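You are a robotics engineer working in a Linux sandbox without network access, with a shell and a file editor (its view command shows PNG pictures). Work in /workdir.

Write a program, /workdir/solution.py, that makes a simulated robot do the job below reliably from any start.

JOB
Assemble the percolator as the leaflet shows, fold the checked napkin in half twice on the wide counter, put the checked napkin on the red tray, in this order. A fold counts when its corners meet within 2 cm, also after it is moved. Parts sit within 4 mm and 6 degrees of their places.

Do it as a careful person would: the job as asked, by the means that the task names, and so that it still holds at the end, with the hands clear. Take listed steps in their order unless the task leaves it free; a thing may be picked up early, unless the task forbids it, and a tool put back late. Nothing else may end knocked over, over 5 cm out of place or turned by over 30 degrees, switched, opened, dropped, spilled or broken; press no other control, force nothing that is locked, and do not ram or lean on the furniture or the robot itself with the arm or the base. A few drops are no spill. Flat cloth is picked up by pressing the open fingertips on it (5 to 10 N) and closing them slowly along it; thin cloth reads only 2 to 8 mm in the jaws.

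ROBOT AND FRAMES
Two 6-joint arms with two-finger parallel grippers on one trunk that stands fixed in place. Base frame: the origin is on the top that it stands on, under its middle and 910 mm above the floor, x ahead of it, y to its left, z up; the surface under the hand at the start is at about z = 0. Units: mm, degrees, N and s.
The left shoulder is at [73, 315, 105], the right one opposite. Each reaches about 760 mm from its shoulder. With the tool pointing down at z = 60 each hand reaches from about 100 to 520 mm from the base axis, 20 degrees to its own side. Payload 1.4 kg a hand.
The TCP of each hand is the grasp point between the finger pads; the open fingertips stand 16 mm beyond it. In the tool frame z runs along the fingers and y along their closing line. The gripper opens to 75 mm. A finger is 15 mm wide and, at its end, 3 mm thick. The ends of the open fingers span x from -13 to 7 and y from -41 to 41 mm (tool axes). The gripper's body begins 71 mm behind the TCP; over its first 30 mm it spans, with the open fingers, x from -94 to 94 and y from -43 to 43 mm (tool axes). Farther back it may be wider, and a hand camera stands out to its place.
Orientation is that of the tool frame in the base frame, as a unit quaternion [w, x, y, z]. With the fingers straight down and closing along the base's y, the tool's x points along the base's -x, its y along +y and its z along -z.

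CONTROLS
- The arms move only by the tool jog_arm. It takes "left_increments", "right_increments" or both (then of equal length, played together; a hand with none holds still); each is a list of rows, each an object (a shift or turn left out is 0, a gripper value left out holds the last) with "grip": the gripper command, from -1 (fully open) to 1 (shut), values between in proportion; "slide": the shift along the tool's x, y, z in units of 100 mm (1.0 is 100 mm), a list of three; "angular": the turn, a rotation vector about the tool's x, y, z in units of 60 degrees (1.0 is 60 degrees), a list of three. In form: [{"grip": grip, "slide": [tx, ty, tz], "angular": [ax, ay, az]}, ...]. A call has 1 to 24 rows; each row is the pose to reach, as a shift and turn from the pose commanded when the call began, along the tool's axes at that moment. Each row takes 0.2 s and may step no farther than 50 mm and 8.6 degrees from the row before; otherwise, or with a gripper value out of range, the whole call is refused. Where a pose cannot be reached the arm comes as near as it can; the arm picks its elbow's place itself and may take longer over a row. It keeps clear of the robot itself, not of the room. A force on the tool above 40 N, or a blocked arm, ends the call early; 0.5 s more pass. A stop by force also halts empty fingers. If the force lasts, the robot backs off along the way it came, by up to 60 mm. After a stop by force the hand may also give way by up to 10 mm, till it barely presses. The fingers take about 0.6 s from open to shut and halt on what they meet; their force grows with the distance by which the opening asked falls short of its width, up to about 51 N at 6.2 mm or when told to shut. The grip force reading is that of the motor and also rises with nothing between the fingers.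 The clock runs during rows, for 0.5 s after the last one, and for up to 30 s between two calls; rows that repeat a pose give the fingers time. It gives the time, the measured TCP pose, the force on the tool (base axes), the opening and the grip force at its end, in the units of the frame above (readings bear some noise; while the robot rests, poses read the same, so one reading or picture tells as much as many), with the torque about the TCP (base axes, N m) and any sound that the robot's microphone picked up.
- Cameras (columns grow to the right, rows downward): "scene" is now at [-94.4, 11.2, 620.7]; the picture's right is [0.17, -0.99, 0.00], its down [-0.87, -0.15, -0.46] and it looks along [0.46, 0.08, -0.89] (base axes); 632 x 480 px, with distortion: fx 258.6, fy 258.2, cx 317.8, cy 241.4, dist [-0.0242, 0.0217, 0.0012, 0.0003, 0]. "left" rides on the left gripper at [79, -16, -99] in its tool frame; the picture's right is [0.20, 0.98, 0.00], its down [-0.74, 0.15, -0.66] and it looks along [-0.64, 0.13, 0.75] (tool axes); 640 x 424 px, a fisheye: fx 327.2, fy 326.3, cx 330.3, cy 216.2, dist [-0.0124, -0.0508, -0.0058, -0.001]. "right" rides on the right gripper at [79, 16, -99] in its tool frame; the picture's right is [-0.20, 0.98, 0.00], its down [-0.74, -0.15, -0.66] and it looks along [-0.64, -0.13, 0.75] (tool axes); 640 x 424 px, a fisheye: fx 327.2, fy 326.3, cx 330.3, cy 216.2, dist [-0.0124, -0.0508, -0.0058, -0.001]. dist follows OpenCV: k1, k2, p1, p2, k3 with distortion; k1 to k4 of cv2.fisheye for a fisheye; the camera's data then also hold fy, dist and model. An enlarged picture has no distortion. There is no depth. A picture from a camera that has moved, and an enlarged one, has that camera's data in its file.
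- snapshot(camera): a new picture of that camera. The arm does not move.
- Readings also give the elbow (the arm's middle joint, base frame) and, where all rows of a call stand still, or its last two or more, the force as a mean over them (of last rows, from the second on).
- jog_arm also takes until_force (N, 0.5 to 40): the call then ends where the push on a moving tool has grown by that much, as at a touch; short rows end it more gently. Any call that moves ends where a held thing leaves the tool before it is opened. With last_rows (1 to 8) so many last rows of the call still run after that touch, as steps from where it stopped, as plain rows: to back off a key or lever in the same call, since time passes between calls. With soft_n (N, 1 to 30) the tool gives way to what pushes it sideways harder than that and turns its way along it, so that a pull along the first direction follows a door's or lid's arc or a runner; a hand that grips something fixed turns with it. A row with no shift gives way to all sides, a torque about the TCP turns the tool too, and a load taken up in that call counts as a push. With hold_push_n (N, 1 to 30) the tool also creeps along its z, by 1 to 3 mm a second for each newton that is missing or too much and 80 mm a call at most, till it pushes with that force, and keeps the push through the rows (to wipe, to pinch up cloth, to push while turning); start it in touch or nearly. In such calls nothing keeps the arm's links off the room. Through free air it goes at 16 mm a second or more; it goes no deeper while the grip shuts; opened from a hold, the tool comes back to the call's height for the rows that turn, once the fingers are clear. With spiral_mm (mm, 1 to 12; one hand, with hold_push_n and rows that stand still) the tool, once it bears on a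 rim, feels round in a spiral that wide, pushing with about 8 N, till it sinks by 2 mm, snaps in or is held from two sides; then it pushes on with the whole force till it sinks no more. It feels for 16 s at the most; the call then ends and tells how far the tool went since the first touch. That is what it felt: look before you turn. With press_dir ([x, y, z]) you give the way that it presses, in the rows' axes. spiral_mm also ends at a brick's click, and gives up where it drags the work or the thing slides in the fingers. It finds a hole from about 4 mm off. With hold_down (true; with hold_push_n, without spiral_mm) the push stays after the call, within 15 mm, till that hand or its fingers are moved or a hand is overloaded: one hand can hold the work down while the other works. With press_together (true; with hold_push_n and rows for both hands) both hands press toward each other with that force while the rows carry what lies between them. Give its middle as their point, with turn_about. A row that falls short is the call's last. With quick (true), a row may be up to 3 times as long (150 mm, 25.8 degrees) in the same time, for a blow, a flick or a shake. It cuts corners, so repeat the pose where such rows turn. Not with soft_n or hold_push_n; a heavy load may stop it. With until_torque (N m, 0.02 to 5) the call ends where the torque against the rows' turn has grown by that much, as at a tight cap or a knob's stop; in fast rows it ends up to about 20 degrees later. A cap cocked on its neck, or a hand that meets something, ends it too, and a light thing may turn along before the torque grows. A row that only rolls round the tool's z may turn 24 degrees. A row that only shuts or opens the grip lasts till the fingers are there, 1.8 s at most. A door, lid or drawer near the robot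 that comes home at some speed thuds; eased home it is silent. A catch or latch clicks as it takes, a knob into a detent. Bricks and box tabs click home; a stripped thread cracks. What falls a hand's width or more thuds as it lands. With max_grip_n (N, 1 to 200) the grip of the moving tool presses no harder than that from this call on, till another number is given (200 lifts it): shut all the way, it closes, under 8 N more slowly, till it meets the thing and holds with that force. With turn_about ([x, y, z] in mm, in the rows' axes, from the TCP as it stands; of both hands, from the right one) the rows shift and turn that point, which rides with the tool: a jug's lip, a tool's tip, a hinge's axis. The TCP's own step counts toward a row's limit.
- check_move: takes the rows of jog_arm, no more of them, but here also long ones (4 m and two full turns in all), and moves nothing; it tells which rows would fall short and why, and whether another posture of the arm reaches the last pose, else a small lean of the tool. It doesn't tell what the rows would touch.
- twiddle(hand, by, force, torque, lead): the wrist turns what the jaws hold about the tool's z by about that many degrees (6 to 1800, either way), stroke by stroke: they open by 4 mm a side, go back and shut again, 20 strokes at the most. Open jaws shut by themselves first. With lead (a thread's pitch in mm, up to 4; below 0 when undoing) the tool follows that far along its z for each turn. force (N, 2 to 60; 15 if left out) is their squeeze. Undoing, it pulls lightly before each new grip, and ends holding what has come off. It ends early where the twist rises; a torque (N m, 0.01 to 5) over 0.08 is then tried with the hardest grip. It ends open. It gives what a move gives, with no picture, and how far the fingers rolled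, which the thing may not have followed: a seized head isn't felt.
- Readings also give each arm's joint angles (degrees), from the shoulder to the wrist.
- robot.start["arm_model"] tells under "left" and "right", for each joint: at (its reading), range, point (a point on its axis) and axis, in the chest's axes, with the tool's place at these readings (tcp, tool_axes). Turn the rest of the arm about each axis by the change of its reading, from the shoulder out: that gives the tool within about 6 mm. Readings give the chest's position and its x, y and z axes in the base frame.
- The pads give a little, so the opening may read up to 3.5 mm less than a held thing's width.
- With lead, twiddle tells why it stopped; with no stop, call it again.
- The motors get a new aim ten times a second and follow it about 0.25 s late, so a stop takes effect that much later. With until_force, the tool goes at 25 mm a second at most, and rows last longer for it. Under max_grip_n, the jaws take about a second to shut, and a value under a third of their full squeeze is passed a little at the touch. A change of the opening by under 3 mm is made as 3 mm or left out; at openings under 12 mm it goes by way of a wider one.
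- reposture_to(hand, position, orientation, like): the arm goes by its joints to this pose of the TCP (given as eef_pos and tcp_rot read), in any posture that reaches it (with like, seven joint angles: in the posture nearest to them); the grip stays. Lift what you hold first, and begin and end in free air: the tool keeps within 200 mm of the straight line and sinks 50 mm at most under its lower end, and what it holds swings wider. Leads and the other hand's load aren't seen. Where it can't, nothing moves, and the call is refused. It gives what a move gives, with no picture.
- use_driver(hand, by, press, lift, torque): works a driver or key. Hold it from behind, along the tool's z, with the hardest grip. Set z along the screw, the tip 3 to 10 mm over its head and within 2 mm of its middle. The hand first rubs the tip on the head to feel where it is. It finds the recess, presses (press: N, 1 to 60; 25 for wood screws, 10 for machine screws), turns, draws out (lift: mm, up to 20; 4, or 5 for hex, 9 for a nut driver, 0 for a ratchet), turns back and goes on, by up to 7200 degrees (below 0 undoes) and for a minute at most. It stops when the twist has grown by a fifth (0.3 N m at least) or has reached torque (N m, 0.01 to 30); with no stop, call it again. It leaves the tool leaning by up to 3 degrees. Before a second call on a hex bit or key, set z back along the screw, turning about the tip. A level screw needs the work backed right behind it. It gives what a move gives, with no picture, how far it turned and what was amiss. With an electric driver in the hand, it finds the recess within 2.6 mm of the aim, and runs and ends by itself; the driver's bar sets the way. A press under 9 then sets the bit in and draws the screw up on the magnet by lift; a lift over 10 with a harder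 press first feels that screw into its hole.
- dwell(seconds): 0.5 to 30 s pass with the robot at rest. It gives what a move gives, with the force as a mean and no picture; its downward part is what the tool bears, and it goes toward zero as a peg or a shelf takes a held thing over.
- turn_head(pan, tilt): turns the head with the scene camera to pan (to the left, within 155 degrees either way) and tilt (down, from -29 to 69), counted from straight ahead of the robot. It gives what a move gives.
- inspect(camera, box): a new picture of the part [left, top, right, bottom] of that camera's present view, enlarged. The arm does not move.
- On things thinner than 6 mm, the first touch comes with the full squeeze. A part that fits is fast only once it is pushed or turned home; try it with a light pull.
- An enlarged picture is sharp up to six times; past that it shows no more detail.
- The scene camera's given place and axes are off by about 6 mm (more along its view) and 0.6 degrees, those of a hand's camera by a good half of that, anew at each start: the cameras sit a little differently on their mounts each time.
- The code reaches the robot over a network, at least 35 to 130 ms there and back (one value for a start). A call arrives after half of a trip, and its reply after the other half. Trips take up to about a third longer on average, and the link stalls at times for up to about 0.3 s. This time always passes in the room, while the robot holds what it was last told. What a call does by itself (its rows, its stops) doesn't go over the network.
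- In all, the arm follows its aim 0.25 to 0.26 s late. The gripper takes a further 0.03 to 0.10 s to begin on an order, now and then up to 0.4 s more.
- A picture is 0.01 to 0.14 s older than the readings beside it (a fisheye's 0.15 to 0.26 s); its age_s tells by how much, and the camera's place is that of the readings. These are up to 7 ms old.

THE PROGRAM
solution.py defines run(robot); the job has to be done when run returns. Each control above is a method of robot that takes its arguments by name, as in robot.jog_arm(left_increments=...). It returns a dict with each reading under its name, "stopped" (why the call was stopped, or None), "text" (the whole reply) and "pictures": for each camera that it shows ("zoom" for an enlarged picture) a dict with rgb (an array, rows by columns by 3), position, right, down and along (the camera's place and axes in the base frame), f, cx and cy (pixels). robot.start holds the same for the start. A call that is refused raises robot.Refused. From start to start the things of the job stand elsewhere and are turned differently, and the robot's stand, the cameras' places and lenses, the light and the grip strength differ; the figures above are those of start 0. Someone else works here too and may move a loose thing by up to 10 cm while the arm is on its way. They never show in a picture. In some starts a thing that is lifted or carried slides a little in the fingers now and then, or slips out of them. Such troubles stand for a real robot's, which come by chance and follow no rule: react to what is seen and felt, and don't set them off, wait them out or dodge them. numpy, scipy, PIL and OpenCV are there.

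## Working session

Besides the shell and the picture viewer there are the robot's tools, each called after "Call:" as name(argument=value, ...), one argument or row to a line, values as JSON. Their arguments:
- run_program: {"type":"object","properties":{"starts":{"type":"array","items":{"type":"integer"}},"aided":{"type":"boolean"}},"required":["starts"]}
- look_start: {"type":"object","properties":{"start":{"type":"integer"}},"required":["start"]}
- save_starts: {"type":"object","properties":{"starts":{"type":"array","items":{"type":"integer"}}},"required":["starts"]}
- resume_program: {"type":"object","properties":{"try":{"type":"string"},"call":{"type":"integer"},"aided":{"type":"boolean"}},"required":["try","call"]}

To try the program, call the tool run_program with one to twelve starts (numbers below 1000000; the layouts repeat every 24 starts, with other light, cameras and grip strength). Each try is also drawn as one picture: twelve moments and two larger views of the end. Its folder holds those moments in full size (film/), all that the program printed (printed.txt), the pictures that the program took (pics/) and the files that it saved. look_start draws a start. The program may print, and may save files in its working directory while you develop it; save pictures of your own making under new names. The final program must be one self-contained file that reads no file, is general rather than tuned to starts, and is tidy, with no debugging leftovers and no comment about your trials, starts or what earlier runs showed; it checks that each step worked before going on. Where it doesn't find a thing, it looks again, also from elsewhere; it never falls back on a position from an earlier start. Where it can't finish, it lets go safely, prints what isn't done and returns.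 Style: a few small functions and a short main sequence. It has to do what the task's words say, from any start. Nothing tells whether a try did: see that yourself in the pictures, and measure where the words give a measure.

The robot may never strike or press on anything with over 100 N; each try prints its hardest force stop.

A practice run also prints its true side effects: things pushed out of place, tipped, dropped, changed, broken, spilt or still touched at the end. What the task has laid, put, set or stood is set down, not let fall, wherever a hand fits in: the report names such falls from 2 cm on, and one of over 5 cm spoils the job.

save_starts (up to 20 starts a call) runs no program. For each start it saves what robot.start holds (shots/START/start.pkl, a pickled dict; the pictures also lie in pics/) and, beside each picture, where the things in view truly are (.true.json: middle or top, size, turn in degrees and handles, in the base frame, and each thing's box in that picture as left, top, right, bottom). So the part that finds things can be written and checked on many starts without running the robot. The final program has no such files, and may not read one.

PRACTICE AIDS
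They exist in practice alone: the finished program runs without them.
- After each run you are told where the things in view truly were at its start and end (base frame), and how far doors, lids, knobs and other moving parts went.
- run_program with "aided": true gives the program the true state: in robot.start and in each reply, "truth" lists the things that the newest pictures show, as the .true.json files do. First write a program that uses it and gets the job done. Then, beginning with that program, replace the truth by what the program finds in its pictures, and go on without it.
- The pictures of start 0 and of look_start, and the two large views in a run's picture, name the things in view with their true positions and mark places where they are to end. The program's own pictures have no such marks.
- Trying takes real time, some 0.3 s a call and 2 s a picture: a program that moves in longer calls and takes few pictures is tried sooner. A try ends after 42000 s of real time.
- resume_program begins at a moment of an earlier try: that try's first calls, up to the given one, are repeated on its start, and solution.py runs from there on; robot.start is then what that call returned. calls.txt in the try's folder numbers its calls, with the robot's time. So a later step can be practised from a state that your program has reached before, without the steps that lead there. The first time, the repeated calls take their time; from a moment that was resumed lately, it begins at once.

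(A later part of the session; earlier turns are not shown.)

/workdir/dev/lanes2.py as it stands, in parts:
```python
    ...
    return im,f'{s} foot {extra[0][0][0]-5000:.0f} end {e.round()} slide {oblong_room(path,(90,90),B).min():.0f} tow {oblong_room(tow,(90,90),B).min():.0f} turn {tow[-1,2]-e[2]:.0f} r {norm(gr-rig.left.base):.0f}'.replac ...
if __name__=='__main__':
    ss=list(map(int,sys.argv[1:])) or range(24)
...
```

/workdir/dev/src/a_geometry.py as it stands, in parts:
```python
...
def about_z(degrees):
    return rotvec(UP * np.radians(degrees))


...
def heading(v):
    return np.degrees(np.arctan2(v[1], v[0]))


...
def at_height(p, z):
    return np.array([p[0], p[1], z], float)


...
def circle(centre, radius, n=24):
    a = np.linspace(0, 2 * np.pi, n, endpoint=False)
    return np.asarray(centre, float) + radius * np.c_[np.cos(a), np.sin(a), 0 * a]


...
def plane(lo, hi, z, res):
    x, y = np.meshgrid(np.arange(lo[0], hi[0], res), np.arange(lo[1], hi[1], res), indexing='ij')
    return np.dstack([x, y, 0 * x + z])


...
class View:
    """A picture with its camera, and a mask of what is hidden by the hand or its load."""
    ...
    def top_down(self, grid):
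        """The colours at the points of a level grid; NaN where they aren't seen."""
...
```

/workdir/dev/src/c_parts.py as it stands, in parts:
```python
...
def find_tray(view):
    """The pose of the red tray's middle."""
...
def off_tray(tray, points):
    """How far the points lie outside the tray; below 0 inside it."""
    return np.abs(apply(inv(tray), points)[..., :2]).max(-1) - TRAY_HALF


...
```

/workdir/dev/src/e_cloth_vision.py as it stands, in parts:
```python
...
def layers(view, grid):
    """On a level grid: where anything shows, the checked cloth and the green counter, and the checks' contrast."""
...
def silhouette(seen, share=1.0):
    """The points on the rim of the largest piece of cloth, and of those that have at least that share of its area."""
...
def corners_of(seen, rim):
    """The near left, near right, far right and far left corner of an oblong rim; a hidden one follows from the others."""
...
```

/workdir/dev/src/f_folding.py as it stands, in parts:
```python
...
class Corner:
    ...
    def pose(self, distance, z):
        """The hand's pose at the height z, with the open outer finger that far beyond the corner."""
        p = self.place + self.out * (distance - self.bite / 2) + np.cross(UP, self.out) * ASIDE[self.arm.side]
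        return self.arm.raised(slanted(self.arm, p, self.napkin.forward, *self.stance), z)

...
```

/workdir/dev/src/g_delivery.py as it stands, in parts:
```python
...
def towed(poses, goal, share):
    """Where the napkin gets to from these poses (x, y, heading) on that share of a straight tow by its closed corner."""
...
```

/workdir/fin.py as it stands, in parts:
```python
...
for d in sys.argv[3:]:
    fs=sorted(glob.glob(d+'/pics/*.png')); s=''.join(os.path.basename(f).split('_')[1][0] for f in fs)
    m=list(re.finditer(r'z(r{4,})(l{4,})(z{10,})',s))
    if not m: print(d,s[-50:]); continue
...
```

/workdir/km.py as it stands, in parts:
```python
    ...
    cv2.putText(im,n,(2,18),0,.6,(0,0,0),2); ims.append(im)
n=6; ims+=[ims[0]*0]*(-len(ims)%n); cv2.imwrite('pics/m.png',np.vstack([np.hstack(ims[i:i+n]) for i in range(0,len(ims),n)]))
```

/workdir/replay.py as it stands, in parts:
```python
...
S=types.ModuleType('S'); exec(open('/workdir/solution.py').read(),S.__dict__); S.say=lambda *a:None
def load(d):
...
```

```bash
cd /workdir && cat > td.py <<'E'
"""td.py cols dirs: top-down views in the packet's frame (origin = N after the fold). cols T U X Z 1..9 Y"""
import sys,glob,json,os,re,cv2,numpy as np
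from replay import S
def V(p):
    pic=json.load(open(p[:-4]+'.json')); pic['rgb']=cv2.imread(p)[...,::-1]; return S.View(pic)
def index(d):
    fs=sorted(glob.glob(d+'/pics/*.png')); s=''.join(os.path.basename(f).split('_')[1][0] for f in fs)
    m=list(re.finditer(r'z(r{4,})(l{4,})(z{10,})',s))[-1]; e=m.end()-1
    ix={'F':m.start(),'H':m.end(1)-1,'K':m.end(2)-1,'T':m.end(2),'U':e-8,'X':e-7,'O':e-6,'Z':e-2,'Y':len(fs)-1}
    for i,k in enumerate([k for k in range(e+1,len(s)) if s[k]=='z']): ix[str(i+1)]=k
    return {k:fs[i] for k,i in ix.items()}
def frame(ix):
    seen=S.layers(V(ix['O']),S.COUNTER); C=S.corners_of(seen,S.silhouette(seen)); return C,S.heading(C[3]-C[0]+C[2]-C[1])
def show(v,p,h,res=.7,z=3):
    g=S.plane((-45,-45),(215,215),0,res)[::-1,::-1]@S.about_z(h).T+p+S.UP*z; im=np.nan_to_num(v.top_down(g)).astype(np.float32)
    im=(im+.8*(im-cv2.GaussianBlur(im,(0,0),3))); im=(im*230/np.percentile(im,99)).clip(0,255).astype(np.uint8)[...,::-1].copy(); c=int(215/res)
    cv2.circle(im,(c,c),int(20/res),(255,0,0),1); return im
if __name__=='__main__':
    rows=[]
    for d in sys.argv[2:]:
        ix=index(d); C,h=frame(ix); r=np.hstack([show(V(ix[c]),C[1],h,.82) for c in sys.argv[1]]); cv2.putText(r,d[14:],(2,18),0,.6,(0,255,255),2); rows.append(r)
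    n=max(1,1950//rows[0].shape[1]); rows+=[rows[0]*0]*(-len(rows)%n)
    cv2.imwrite('pics/m.png',np.vstack([np.hstack(rows[i:i+n]) for i in range(0,len(rows),n)]))
E
python3 td.py UXZ runs/198_start{300,301,307,310,303,309} runs/186_start{293,295}
```

```text
(no output)
```

View /workdir/pics/m.png

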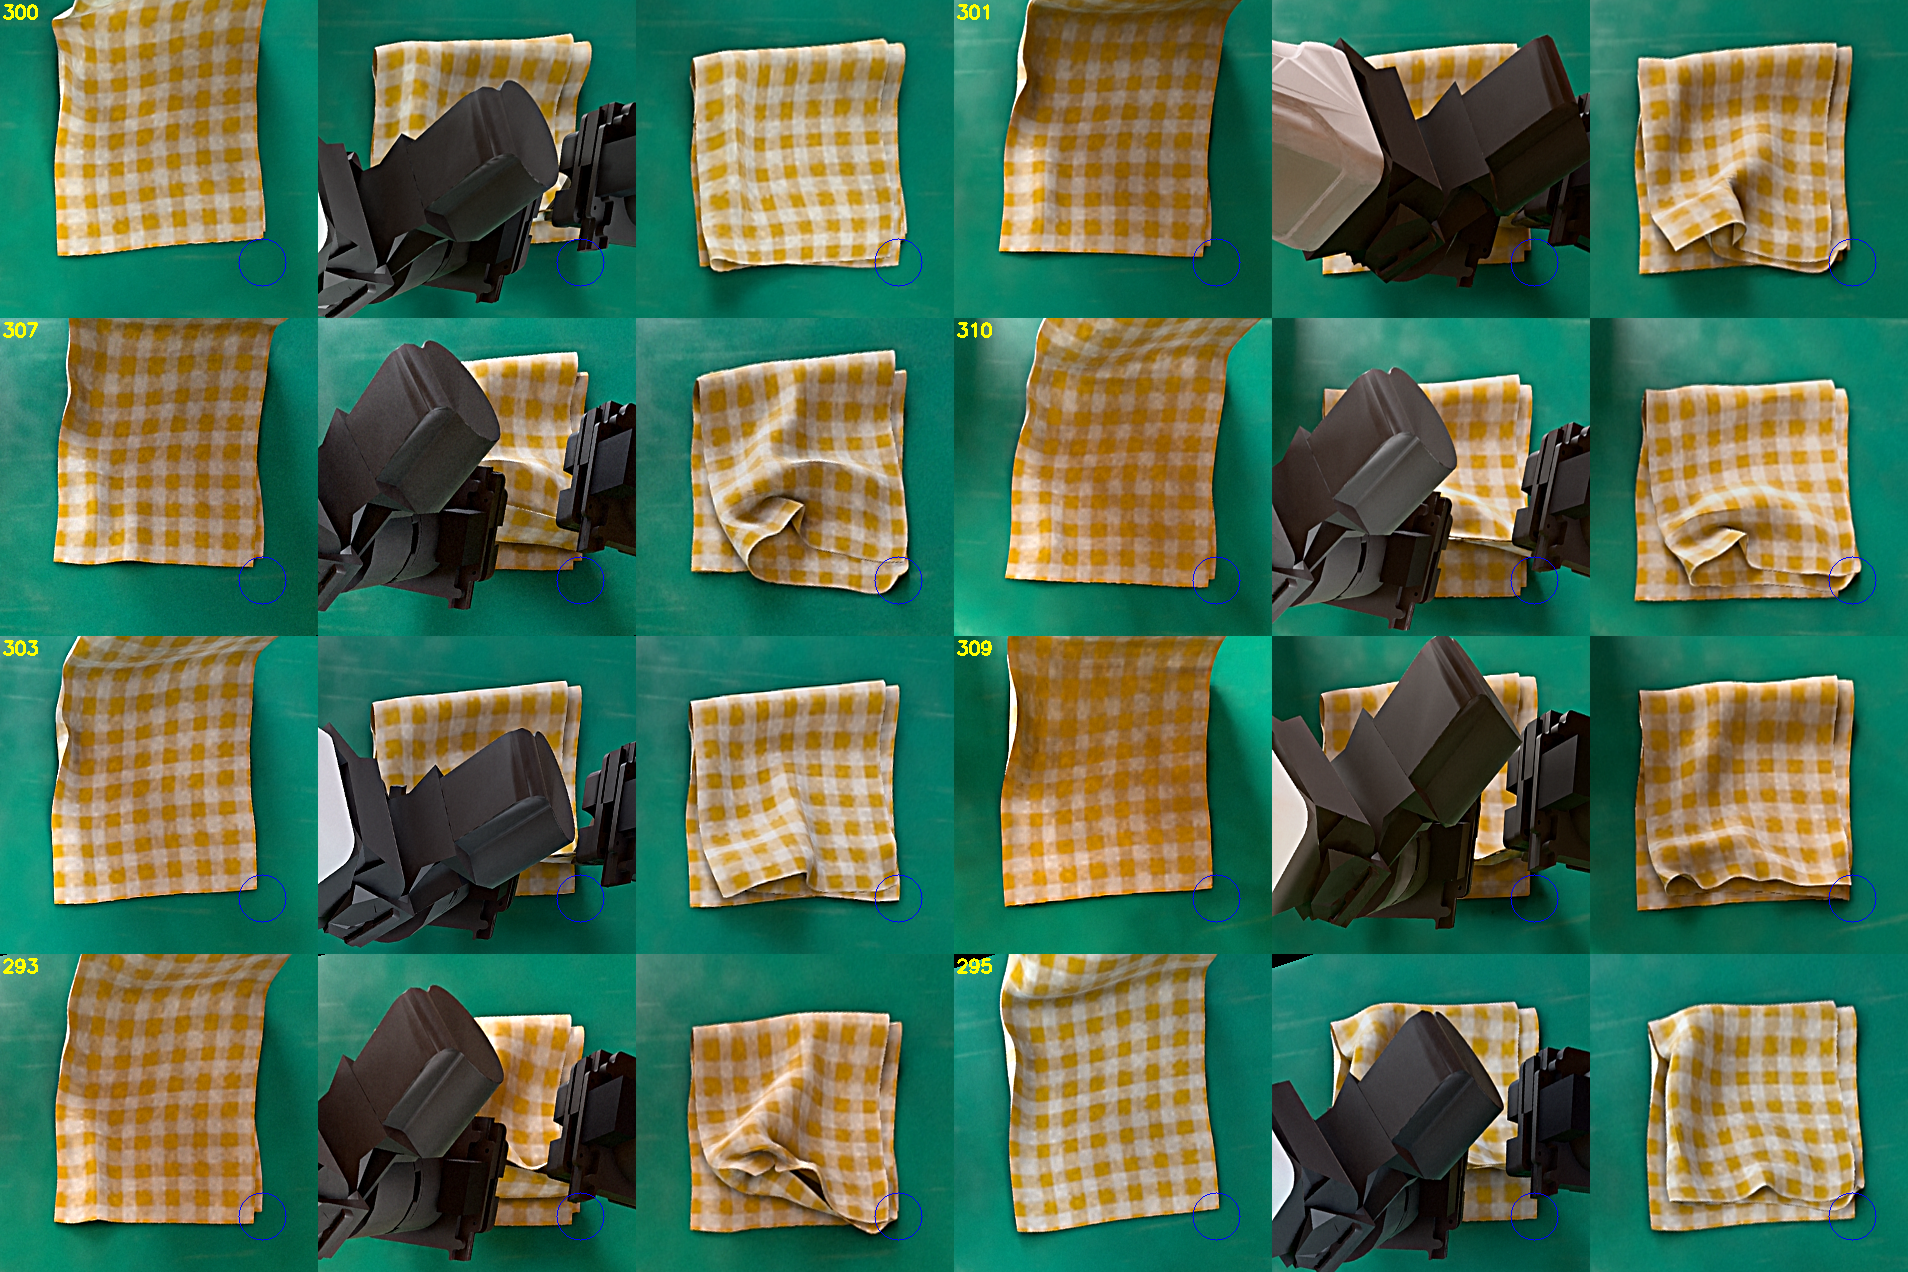

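```bash
cd /workdir && ls runs/198_start300/pics | tail -56 | grep png | tr '\n' ' '; python3 fin.py Z1234Y 320 runs/198_start{300,301,307,310}
```

```text
413_right.png 439_zoom.png 442_right.png 444_right.png 449_right.png 462_right.png 466_left.png 469_left.png 473_left.png 490_left.png 508_zoom.png 513_zoom.png 518_zoom.png 527_zoom.png 530_zoom.png 531_zoom.png 532_zoom.png 533_zoom.png 534_zoom.png 535_zoom.png 538_right.png 609_zoom.png 612_left.png 666_zoom.png 669_left.png 683_zoom.png 686_left.png 714_zoom.png 
```

View /workdir/pics/m.png

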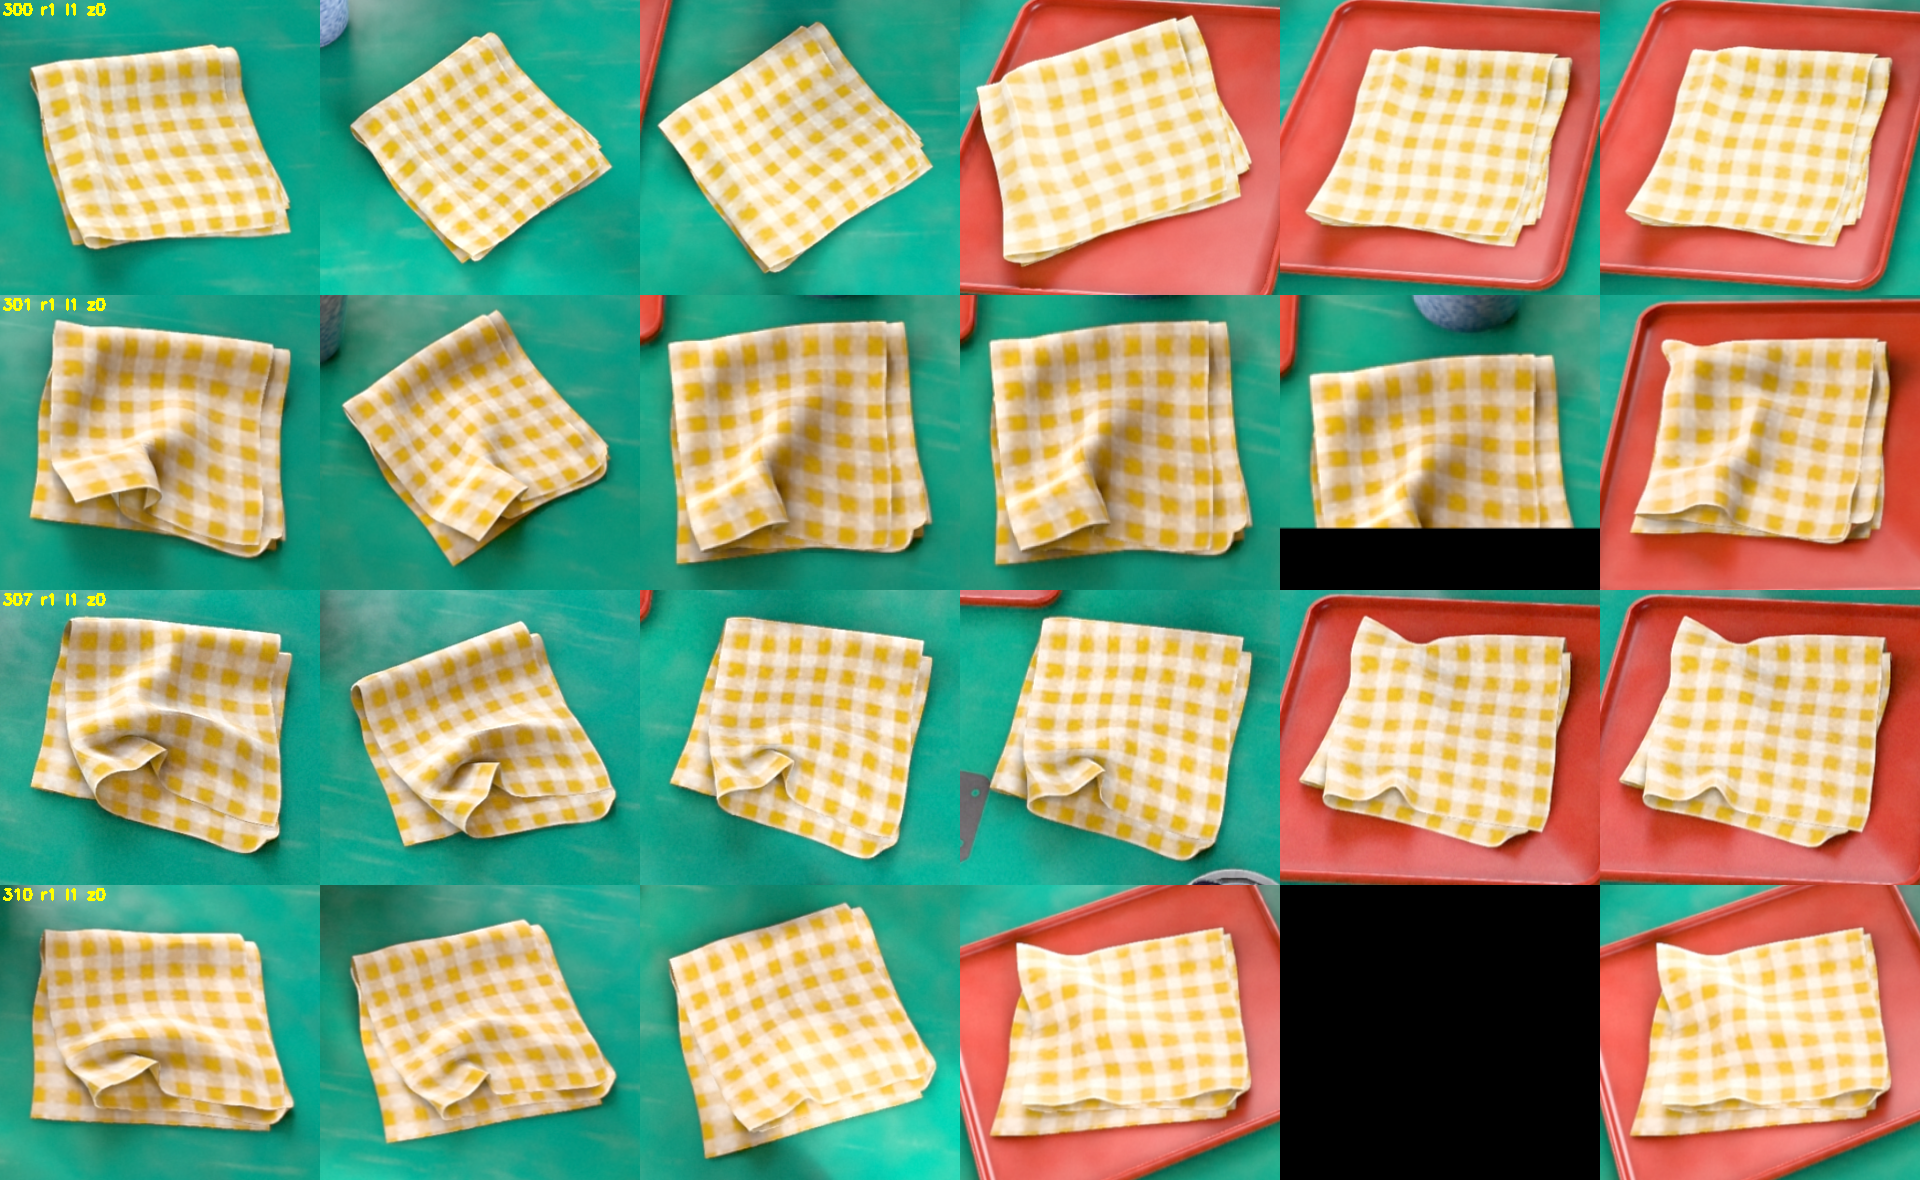

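```bash
cd /workdir && cat > tw2.py <<'E'
"""tw2.py dirs: packet before and after the tow, each in its own frame, with numbers"""
import sys,glob,os,cv2,numpy as np
from td import *
from multiprocessing import Pool
def one(d):
    fs=sorted(glob.glob(d+'/pics/*.png')); ix=index(d); i0=fs.index(ix['Z']); tray=S.find_tray(V(fs[i0+2])); G=S.plane((60,-400),(640,560),3,2)
    h=0; st=[]
    for f in [ix['O']]+[f for f in fs[i0+3:] if 'zoom' in f]:
        try: v=V(f); seen=S.layers(v,G); rim=S.silhouette(seen); C=S.corners_of(seen,rim)
        except S.Trouble: continue
        if cv2.contourArea(rim[:,:2].astype('f'))<24000: continue
        st.append((v,C,C.mean(0),S.heading(C[3]-C[0]+C[2]-C[1])))
    k=next(i for i,s in enumerate(st) if S.off_tray(tray,s[2])<-40); a,b=st[k-1],st[k]
    way=S.heading(tray[:3,3]-a[2]); ha=way-45+(a[3]-way+45+45)%90-45; pose=S.at_height(a[2],ha); end=S.towed(pose,tray[:3,3],1); hb=end[2]+(b[3]-end[2]+45)%90-45
    print(d[14:],'from',pose.round().astype(int),'way',round(way),'tray',round((S.heading(tray[:3,0])+45)%90-45),'exp',round(end[2]),'got',round(hb),'err',(b[2]-end)[:2].round().astype(int),flush=True)
    r=np.hstack([show(s[0],s[2]-S.about_z(h)@[85,85,0],h,1.09,z) for s,h,z in((a,ha,3),(b,hb,7))]); cv2.putText(r,d[14:],(2,18),0,.6,(0,255,255),2); return r
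if __name__=='__main__':
    rows=Pool(4).map(one,sys.argv[1:]); n=4; rows+=[rows[0]*0]*(-len(rows)%n)
    cv2.imwrite('pics/m.png',np.vstack([np.hstack(rows[i:i+n]) for i in range(0,len(rows),n)]))
E
nproc; time python3 tw2.py runs/198_start* runs/186_start* | sort
```

```text
2Traceback (most recent call last):
  File "/workdir/tw2.py", line 18, in <module>
    rows=Pool(4).map(one,sys.argv[1:]); n=4; rows+=[rows[0]*0]*(-len(rows)%n)
    return self._map_async(func, iterable, mapstar, chunksize).get()
           ~~~~~~~~~~~~~~~~~~~~~~~~~~~~~~~~~~~~~~~~~~~~~~~~~~~~~~~^^
    raise self._value
multiprocessing.pool.MaybeEncodingError: Error sending result: '<multiprocessing.pool.ExceptionWithTraceback object at 0x7fd6eb7730e0>'. Reason: 'PicklingError("Can't pickle <class 'S.Trouble'>: import of module 'S' failed")'

real	0m0.869s
user	0m1.480s
sys	0m0.094s
```

View /workdir/pics/m.png

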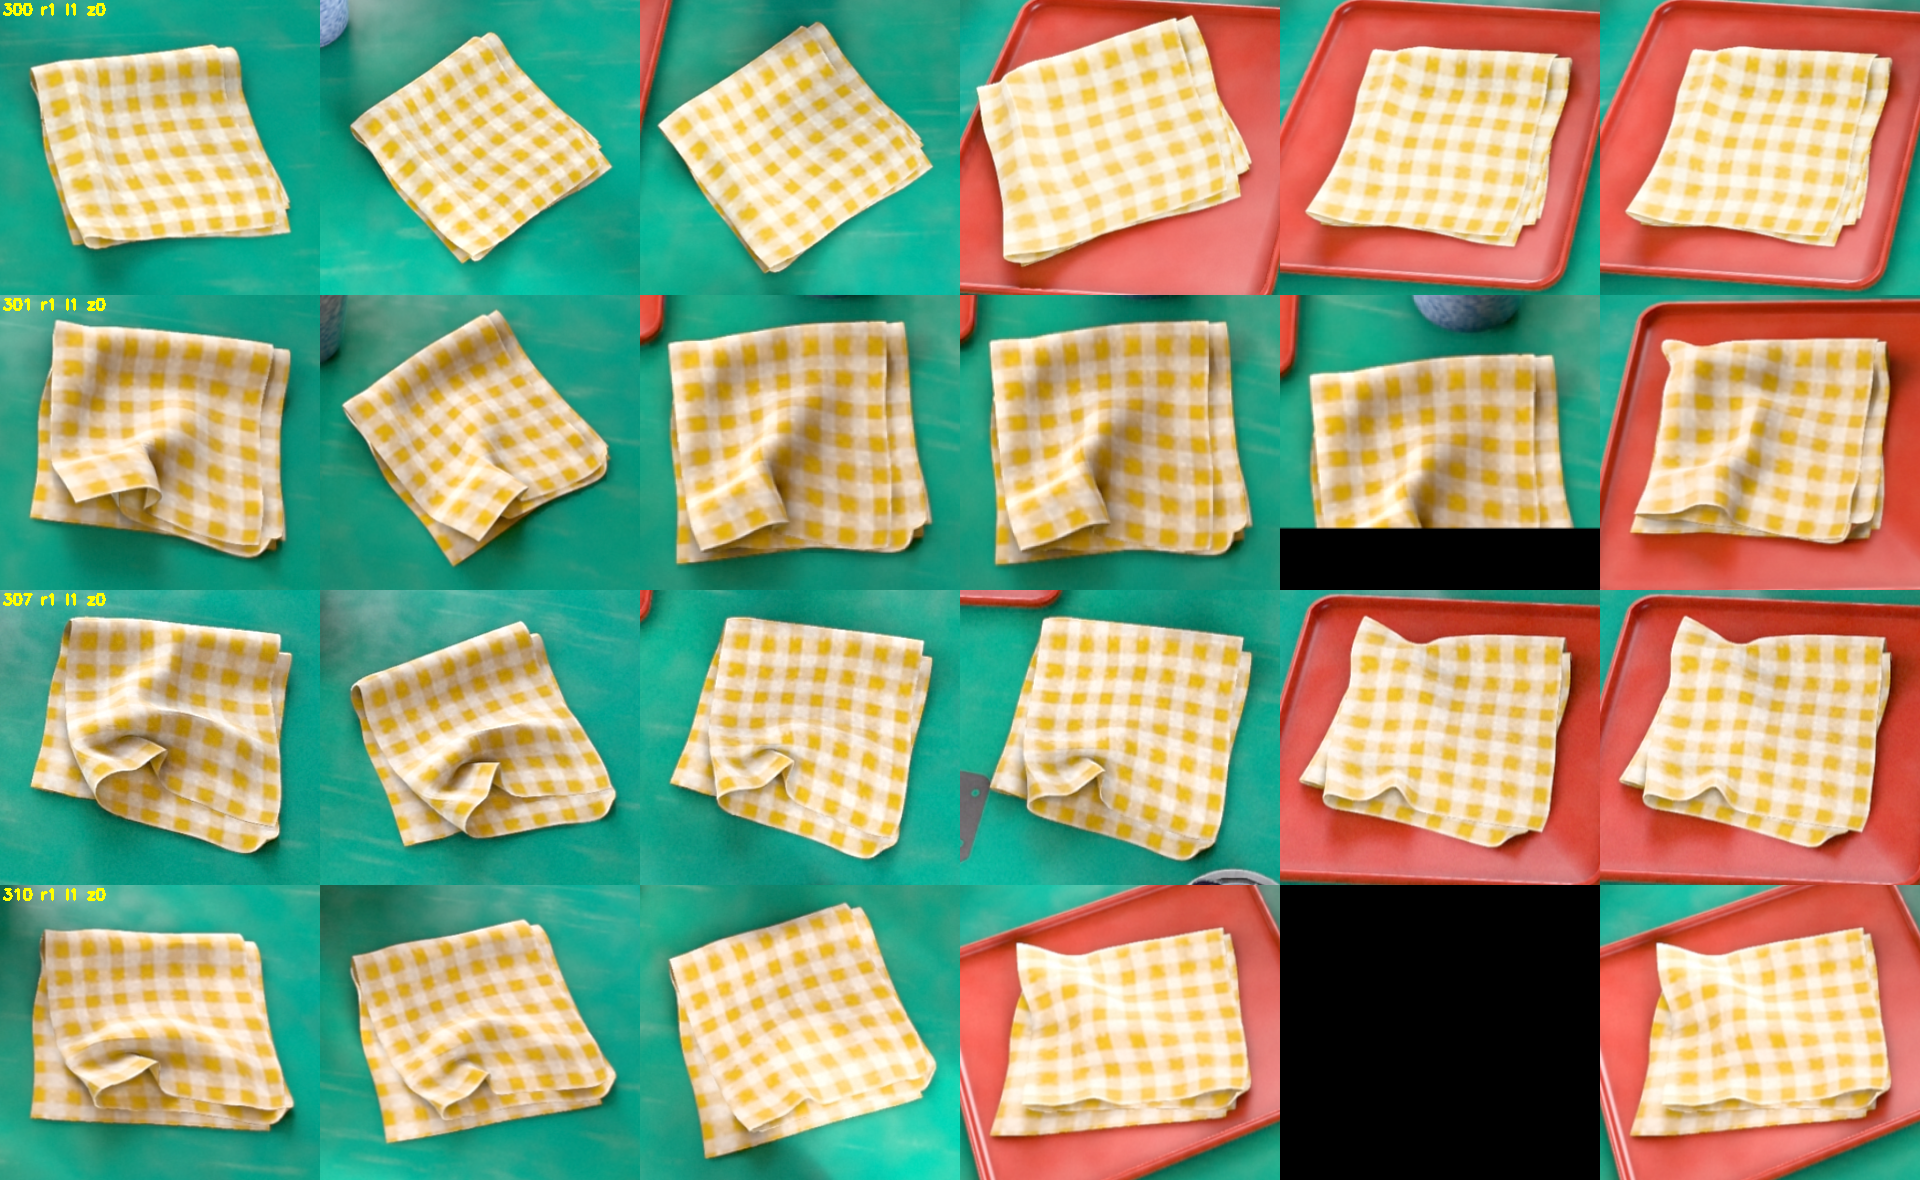

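```bash
cd /workdir && sed -i 's/tray=S.find_tray(V(fs\[i0+2\]))/tray=S.find_tray(V(fs[i0+2]))/' tw2.py && python3 - <<'E' 2>&1 | tail -5
from tw2 import *
for d in ['runs/198_start300','runs/198_start302']:
    one(d)
E
sed -n '/^class View/,/^class /p' dev/src/*.py | head -30; grep -n -A14 "def scene" dev/src/b_robot.py
```

```text
  File "/workdir/tw2.py", line 6, in one
    fs=sorted(glob.glob(d+'/pics/*.png')); ix=index(d); i0=fs.index(ix['Z']); tray=S.find_tray(V(fs[i0+2])); G=S.plane((60,-400),(640,560),3,2)
                                                                                   ~~~~~~~~~~~^^^^^^^^^^^^^
  File "<string>", line 598, in find_tray
S.Trouble: the red tray is not in sight
class View:
    """A picture with its camera, and a mask of what is hidden by the hand or its load."""

    def __init__(self, picture):
        self.rgb = picture['rgb'].astype(np.float32)
        self.hidden = np.zeros(self.rgb.shape[:2], np.uint8)
        self.f = np.array([picture['f'], picture.get('fy', picture['f'])])
        self.centre = np.array([picture['cx'], picture['cy']])
        self.model, self.k = picture.get('model'), picture.get('dist')
        axes = np.array([picture['right'], picture['down'], picture['along']]).T
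        self.pose = rigid(Rotation.from_matrix(axes).as_matrix(), picture['position'])

    @property
    def eye(self):
        return self.pose[:3, 3]

    def pixels(self, points):
        c, k = (np.asarray(points, float) - self.eye) @ self.pose[:3, :3], self.k
        if self.model == 'fisheye':
            r = np.hypot(c[..., 0], c[..., 1]) + 1e-9
            t = np.arctan2(r, c[..., 2])
            xy = c[..., :2] * (t * np.polyval([*k[::-1], 1], np.minimum(t, 1.3) ** 2) / r)[..., None]
        else:
            xy = c[..., :2] / np.maximum(c[..., 2:], 1e-3)
            if self.model == 'radial':
                r2 = np.sum(xy * xy, -1, keepdims=True)
                p = np.array([k[3], k[2]])
                xy = xy * (np.polyval([k[4], k[1], k[0], 1], r2) + 2 * (xy @ p)[..., None]) + p * r2
        return xy * self.f + self.centre

270:    def scene(self, xs, ys, zs=(0,)):
271-        """An enlarged picture of the scene camera that holds this region."""
272-        return View(self.robot.inspect(camera='scene', box=self.lens.box(lattice(xs, ys, zs)))['pictures']['zoom'])
273-
274-
275-def downward(*arms):
276-    """The way down in the tools' axes."""
277-    return unit(-sum(arm.pose[2, :3] for arm in arms)).tolist()
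278-
279-
280-def jog_row(T, width):
281-    row = {'slide': (T[:3, 3] / 100).tolist(), 'angular': (np.degrees(turn_of(T[:3, :3])) / 60).tolist()}
282-    if width is not None:
283-        row['grip'] = float(1 - 2 * width / 75)
284-    return row
```

```bash
cd /workdir && python3 - <<'E' 2>&1 | tail -8
from td import *
for f in sorted(glob.glob('runs/198_start300/pics/53[0-5]_zoom.png')):
    try: print(f[-12:], S.find_tray(V(f))[:3,3].round())
    except S.Trouble as t: print(f[-12:], t)
E
sed -i 's/fs\[i0+2\]/fs[i0+1]/; s/Pool(4).map(one,sys.argv\[1:\])/list(map(one,sys.argv[1:]))/' tw2.py; time python3 tw2.py runs/198_start* runs/186_start* 2>&1 | tail -25
```

```text
530_zoom.png the red tray is not in sight
531_zoom.png [318. 296.   4.]
532_zoom.png the red tray is not in sight
533_zoom.png the red tray is not in sight
534_zoom.png [314. 296.   4.]
535_zoom.png the red tray is not in sight
300 from [226  40  33] way 71 tray -9 exp 23 got 19 err [ 0 27]
301 from [139 130 -30] way 49 tray 12 exp 14 got 15 err [17 19]
302 from [212  76  -1] way 38 tray 15 exp -8 got -10 err [11 21]
303 from [218  83  33] way 75 tray 12 exp 30 got 27 err [-1 15]
304 from [166  19  15] way 53 tray 9 exp 5 got 3 err [ 7 16]
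305 from [138 123 -30] way 46 tray 0 exp 11 got 6 err [-2  7]
306 from [240  20  35] way 78 tray 18 exp 33 got 41 err [ 2 22]
307 from [156 117   0] way 47 tray 9 exp 2 got 10 err [27 19]
308 from [146 155 -23] way 40 tray -3 exp 1 got -7 err [ 8 21]
309 from [141 114 -26] way 42 tray -12 exp 6 got -7 err [-5 22]
310 from [175  44  23] way 67 tray 33 exp 21 got 17 err [-3 15]
311 from [158 148 -19] way 51 tray -12 exp 16 got 14 err [ 7 27]
288 from [155  88   2] way 62 tray 30 exp 22 got 15 err [ 4 25]
289 from [387 -76  24] way 101 tray 3 exp 64 got 78 err [-2 17]
290 from [189  34  27] way 65 tray 0 exp 17 got 26 err [16 21]
291 from [234  81  30] way 72 tray 3 exp 27 got 26 err [-1 25]
292 from [177 102  12] way 59 tray 3 exp 15 got 18 err [11 14]
293 from [193 158   4] way 58 tray -6 exp 17 got 13 err [ 6 12]
294 from [195 156   3] way 61 tray 9 exp 21 got 12 err [-10  23]
295 from [500 118  98] way 125 tray 9 exp 73 got 65 err [-12  19]
296 from [128  90 -29] way 47 tray -6 exp 14 got 14 err [-1  2]
297 from [174  77  21] way 67 tray 15 exp 23 got 19 err [-2 20]
298 from [174  51  23] way 75 tray -3 exp 33 got 21 err [-3 15]
299 from [235 156  27] way 69 tray -24 exp 22 got 13 err [-6 23]
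real	0m9.898s
user	0m9.568s
sys	0m0.304s
```

View /workdir/pics/m.png

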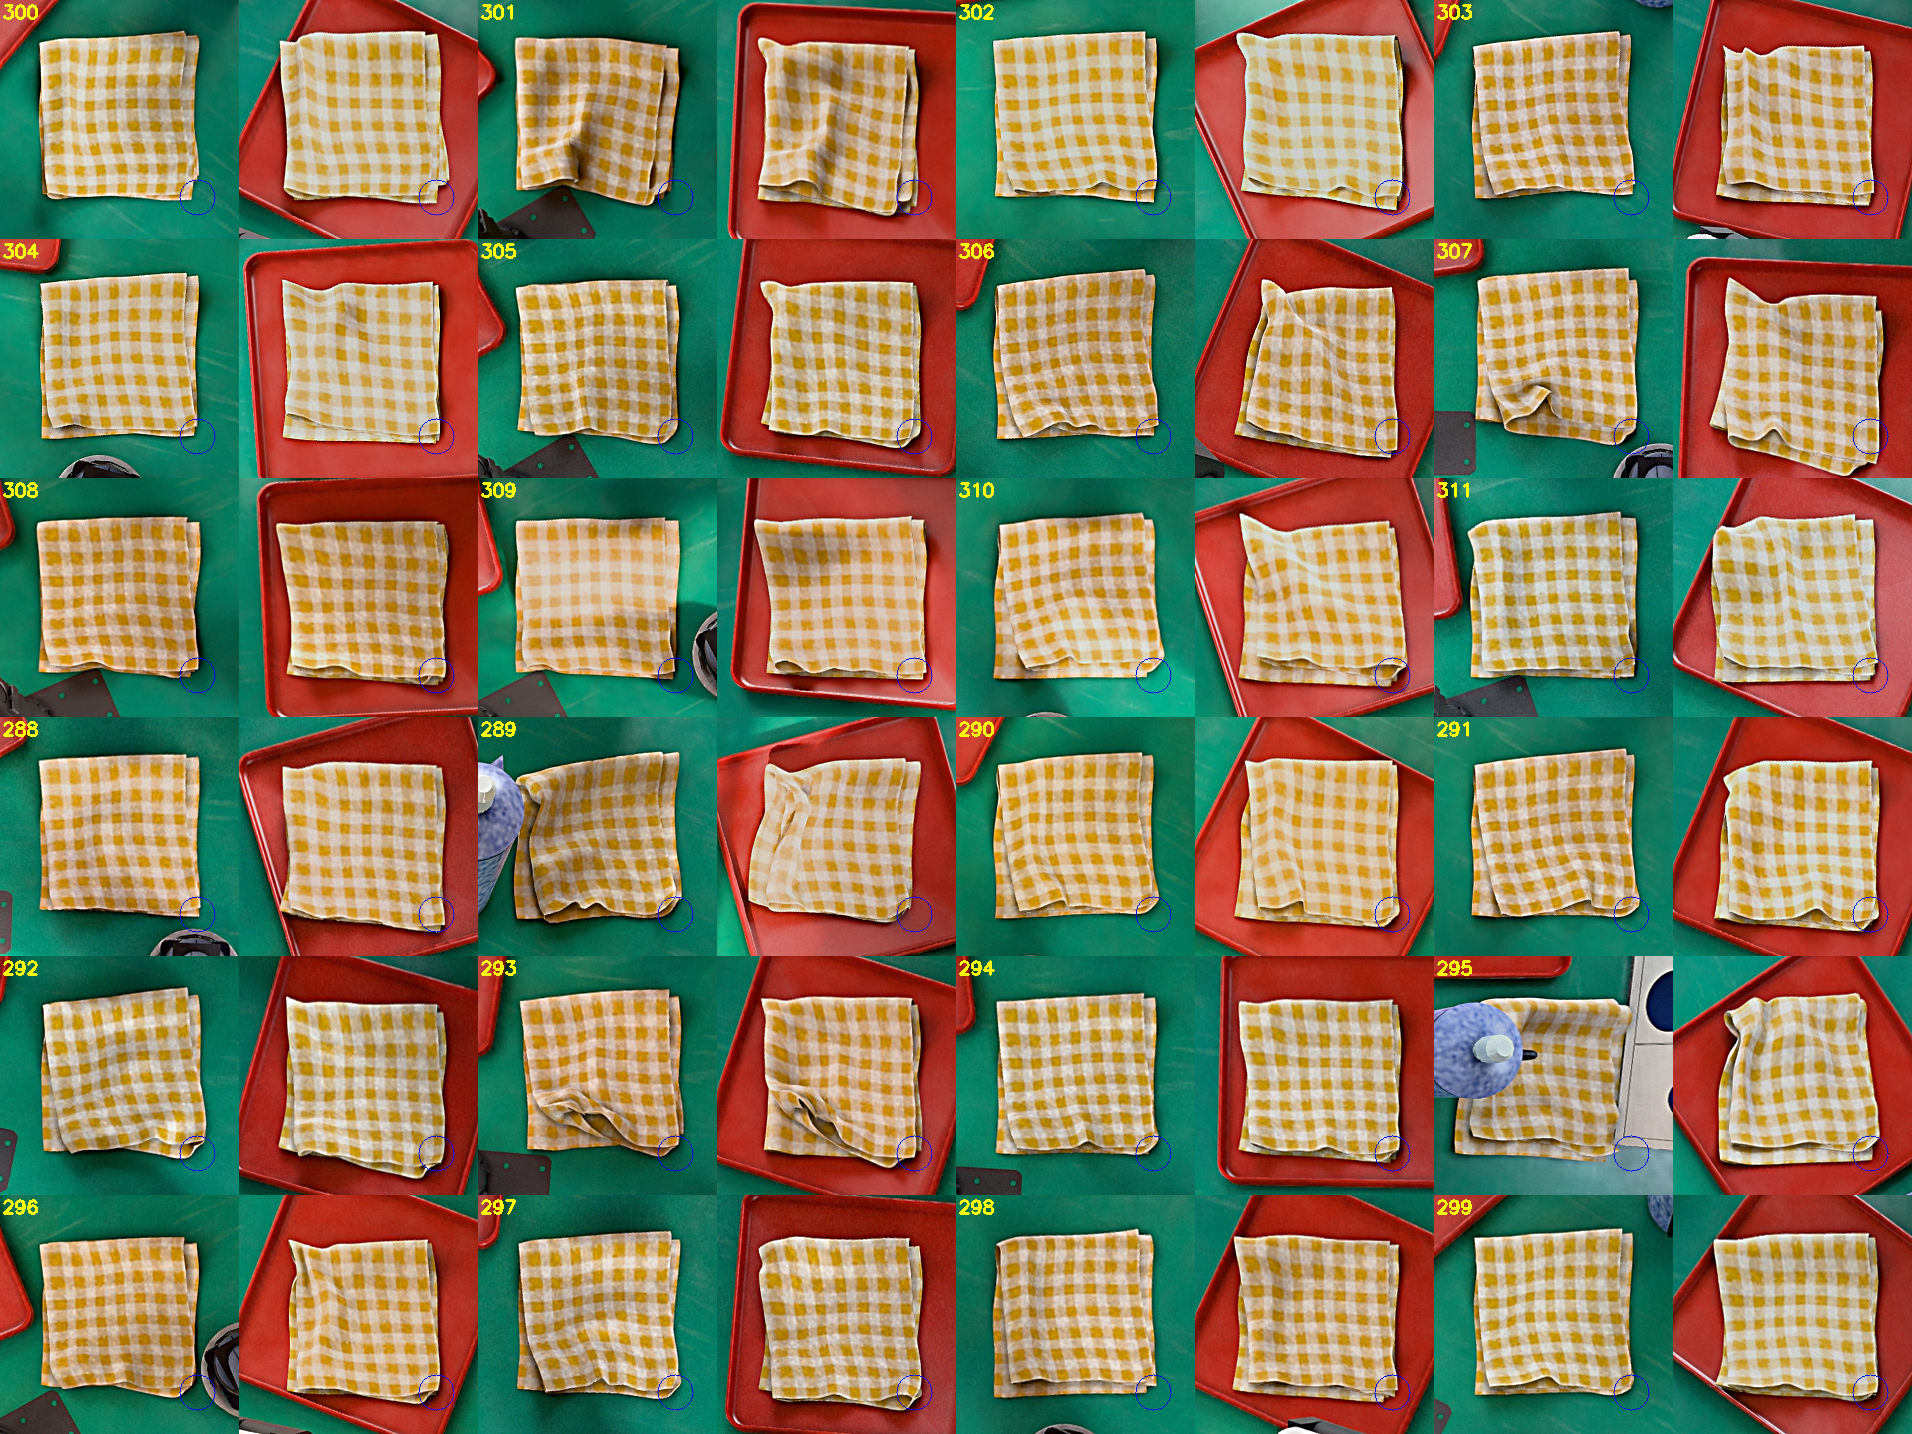

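```bash
cd /workdir && grep -n -B1 -A24 "^def find_tray" dev/src/c_parts.py; grep -n -A5 "^def off_tray" dev/src/c_parts.py; grep -n "^TRAY" dev/src/*.py; sed -n '/    def go(/,/    def scene/p' dev/src/b_robot.py | grep -v dbg; sed -n '/    def clearance/,/^    def [a-bd-z]/p' dev/src/b_robot.py
```

```text
128-
129:def find_tray(view):
130-    """The pose of the red tray's middle."""
131-    grid = plane((50, 0), (700, 680), 8, 4)
132-    red, green, _ = np.moveaxis(view.top_down(grid) + 4, -1, 0)
133-    redness, best = np.nan_to_num(np.clip(3 * (red - green) / (red + green), -1, 1)), []
134-    for yaw in range(0, 90, 3):
135-        reach = np.abs(plane((-212, -212), (213, 213), 0, 4) @ about_z(yaw)).max(-1) - TRAY_HALF
136-        inside, outside = (reach < 0) & (reach > -30), (reach > 0) & (reach < 20)
137-        scores = cv2.filter2D(redness, -1, inside / inside.sum() - outside / outside.sum(), borderType=cv2.BORDER_CONSTANT)
138-        best.append((scores.max(), yaw, scores.argmax()))
139-    score, yaw, index = max(best)
140-    if score < 0.7:
141-        raise Trouble('the red tray is not in sight')
142-    return rigid(about_z(yaw), at_height(grid.reshape(-1, 3)[index], TRAY_FLOOR))
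143-
144-
145-def off_tray(tray, points):
146-    """How far the points lie outside the tray; below 0 inside it."""
147-    return np.abs(apply(inv(tray), points)[..., :2]).max(-1) - TRAY_HALF
148-
149-
150-def survey(view, tray, parts, ruled_out):
151-    """Where the parts stand: the clearest one is settled first, and hides its place from the others."""
152-    maps, found, taken = {part: search(view, part, tray, 230, 2.5) for part in parts}, {}, []
153-    for part, (places, scores) in maps.items():
145:def off_tray(tray, points):
146-    """How far the points lie outside the tray; below 0 inside it."""
147-    return np.abs(apply(inv(tray), points)[..., :2]).max(-1) - TRAY_HALF
148-
149-
150-def survey(view, tray, parts, ruled_out):
dev/src/c_parts.py:16:TRAY_HALF, TRAY_FLOOR = 130, 4
    def go(self, paths, step=40, turn=8, width=None, **options):
        """Lead the arms together through their true poses, by at most `step` mm and `turn` degrees a row."""
        arms = list(paths)
        origin = now = [arm.read for arm in arms]
        rows, stages = [], list(zip(*(path if isinstance(path, list) else [path] for path in paths.values())))
        for goals in stages:
            gaps = np.array([gap(T, arm.chain(arm.solve(goal)[0])[0]) for arm, T, goal in zip(arms, now, goals)])
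            n = int(max(*norm(gaps[:, :3]) / step, *np.degrees(norm(gaps[:, 3:])) / turn)) + 1
            rows += [[nudge(T, d * (i + 1) / n) for T, d in zip(now, gaps)] for i in range(n)]
            now = rows[-1]
        while rows:
            batch = {arm: [jog_row(inv(origin[k]) @ row[k], width) for row in rows[:24]] for k, arm in enumerate(arms)}
            if self.jog(batch, **options):
                origin, rows = rows[:24][-1], rows[24:]
            else:
                passed = np.argmin([norm(gap(arms[0].pose, goals[0])) for goals in stages])
                return self.go(dict(zip(arms, map(list, zip(*stages[passed:])))), step, turn, width, **options)

    def settle(self, goals, tolerance=1.5, **options):
        """Go to the goals, and make up for what the soft joints fall short by."""
        self.go(goals, **options)
        for _ in range(2):
            short = {arm: T for arm, T in goals.items()
                     if norm(gap(arm.pose, T) * [1, 1, 1, 100, 100, 100]) > tolerance}
            if short:
                self.go(short)

    def jaws(self, arm, *widths):
        self.jog({arm: [jog_row(np.eye(4), width) for width in widths]})

    def push(self, arm, force, rows, **options):
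        """Press straight down with that force for so many rows."""
        self.jog({arm: [jog_row(np.eye(4), None)] * rows}, hold_push_n=force, press_dir=downward(arm), **options)

    def level(self, arms, force):
        """Rock the open, pressing hands till the fingertips of each bear about alike."""
        for arm in list(arms) * 8:
            axis = unit(np.cross(arm.pose[:3, 1], UP))
            excess = arm.moment @ axis / max(force * arm.width / 2000, 0.2)
            if abs(excess) > 0.4:
                goal = tilted(arm.pose, np.cross(UP, axis), np.clip(excess * abs(excess), -0.6, 0.6))
                self.jog({arm: [jog_row(inv(arm.pose) @ goal, None)] * 2},
                         hold_push_n=force, press_dir=downward(arm), hold_down=True)

    def touch(self, arm, z, force=3, rows=5, **options):
        """Lower the fingertips on to a surface at the height z, and learn the hand's height from it."""
        self.push(arm, force, rows, **options)
        corners = apply(arm.pose, lattice((-8, 6), (-arm.width / 2, arm.width / 2), [16]))
        arm.learn_height(corners[corners[:, 2].argmin()], z, 0.3)

    def rise(self, arm, z):
        """Take the hand straight up to the height z, leaning it as far as that needs."""
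        if arm.tip[2] < z:
            self.go({arm: [arm.raised(arm.pose, h) for h in np.linspace(arm.tip[2], z, 4)[1:]]}, step=25)

    def withdraw(self):
        """Lower any cloth that is held, let go, and take the hands up."""
        holding = [arm for arm in self.arms if self.on_cloth and 0.5 < arm.width < 12 and arm.tip[2] > 20]
        with suppress(Trouble):
            self.go({arm: arm.raised(arm.pose, 18) for arm in holding}, step=10)
        for arm in self.arms:
            with suppress(Trouble):
                if arm.width < 30:
                    self.jaws(arm, *[arm.width + 15] * 2)
            attempt(self.rise, arm, 200, tries=3)

    def park(self):
        """Hold the hands high, out of the scene camera's way."""
        goals = {arm: tips_at(arm.base + [280, 0, 375], 0, 70) for arm in self.arms}
        self.go({arm: arm.swing(T) for arm, T in goals.items() if norm(gap(arm.pose, T)[:3]) > 30}, step=45)

    def scene(self, xs, ys, zs=(0,)):
    def clearance(self, T, posts=()):
        """The room (mm) of the hand at T to its arm, its limits and the posts (place, radius, top); and the hand as balls."""
        q, spare = self.solve(T)
        _, J, (_, shoulder, elbow, *wrist, _) = self.chain(q)
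        balls = np.vstack([apply(T, HAND_BALLS[:, :3]), *wrist, apply(T, WRIST) + 60 * J[3:, 4]])
        radii = np.r_[HAND_BALLS[:, 3], 45, 42, 38]
        link = elbow - shoulder
        along = np.clip((balls - shoulder) @ link / (link @ link), 0, 1)
        room = [norm(balls - shoulder - along[:, None] * link) - 36, np.r_[999, 999, balls[2:, 2]]]
        for place, radius, top in (*posts, (self.base, 58, 150)):
            room.append(np.hypot(np.maximum(norm((balls - place)[:, :2]) - radius, 0), np.maximum(balls[:, 2] - top, 0)))
        stretch = norm(link) + norm(wrist[0] - elbow) - norm(wrist[0] - shoulder)
        return min(np.min(room - radii), 3 * spare, 3 * stretch - 20) if spare > 2 else spare - 100, np.c_[balls, radii]

    def sensitivity(self, p):
```

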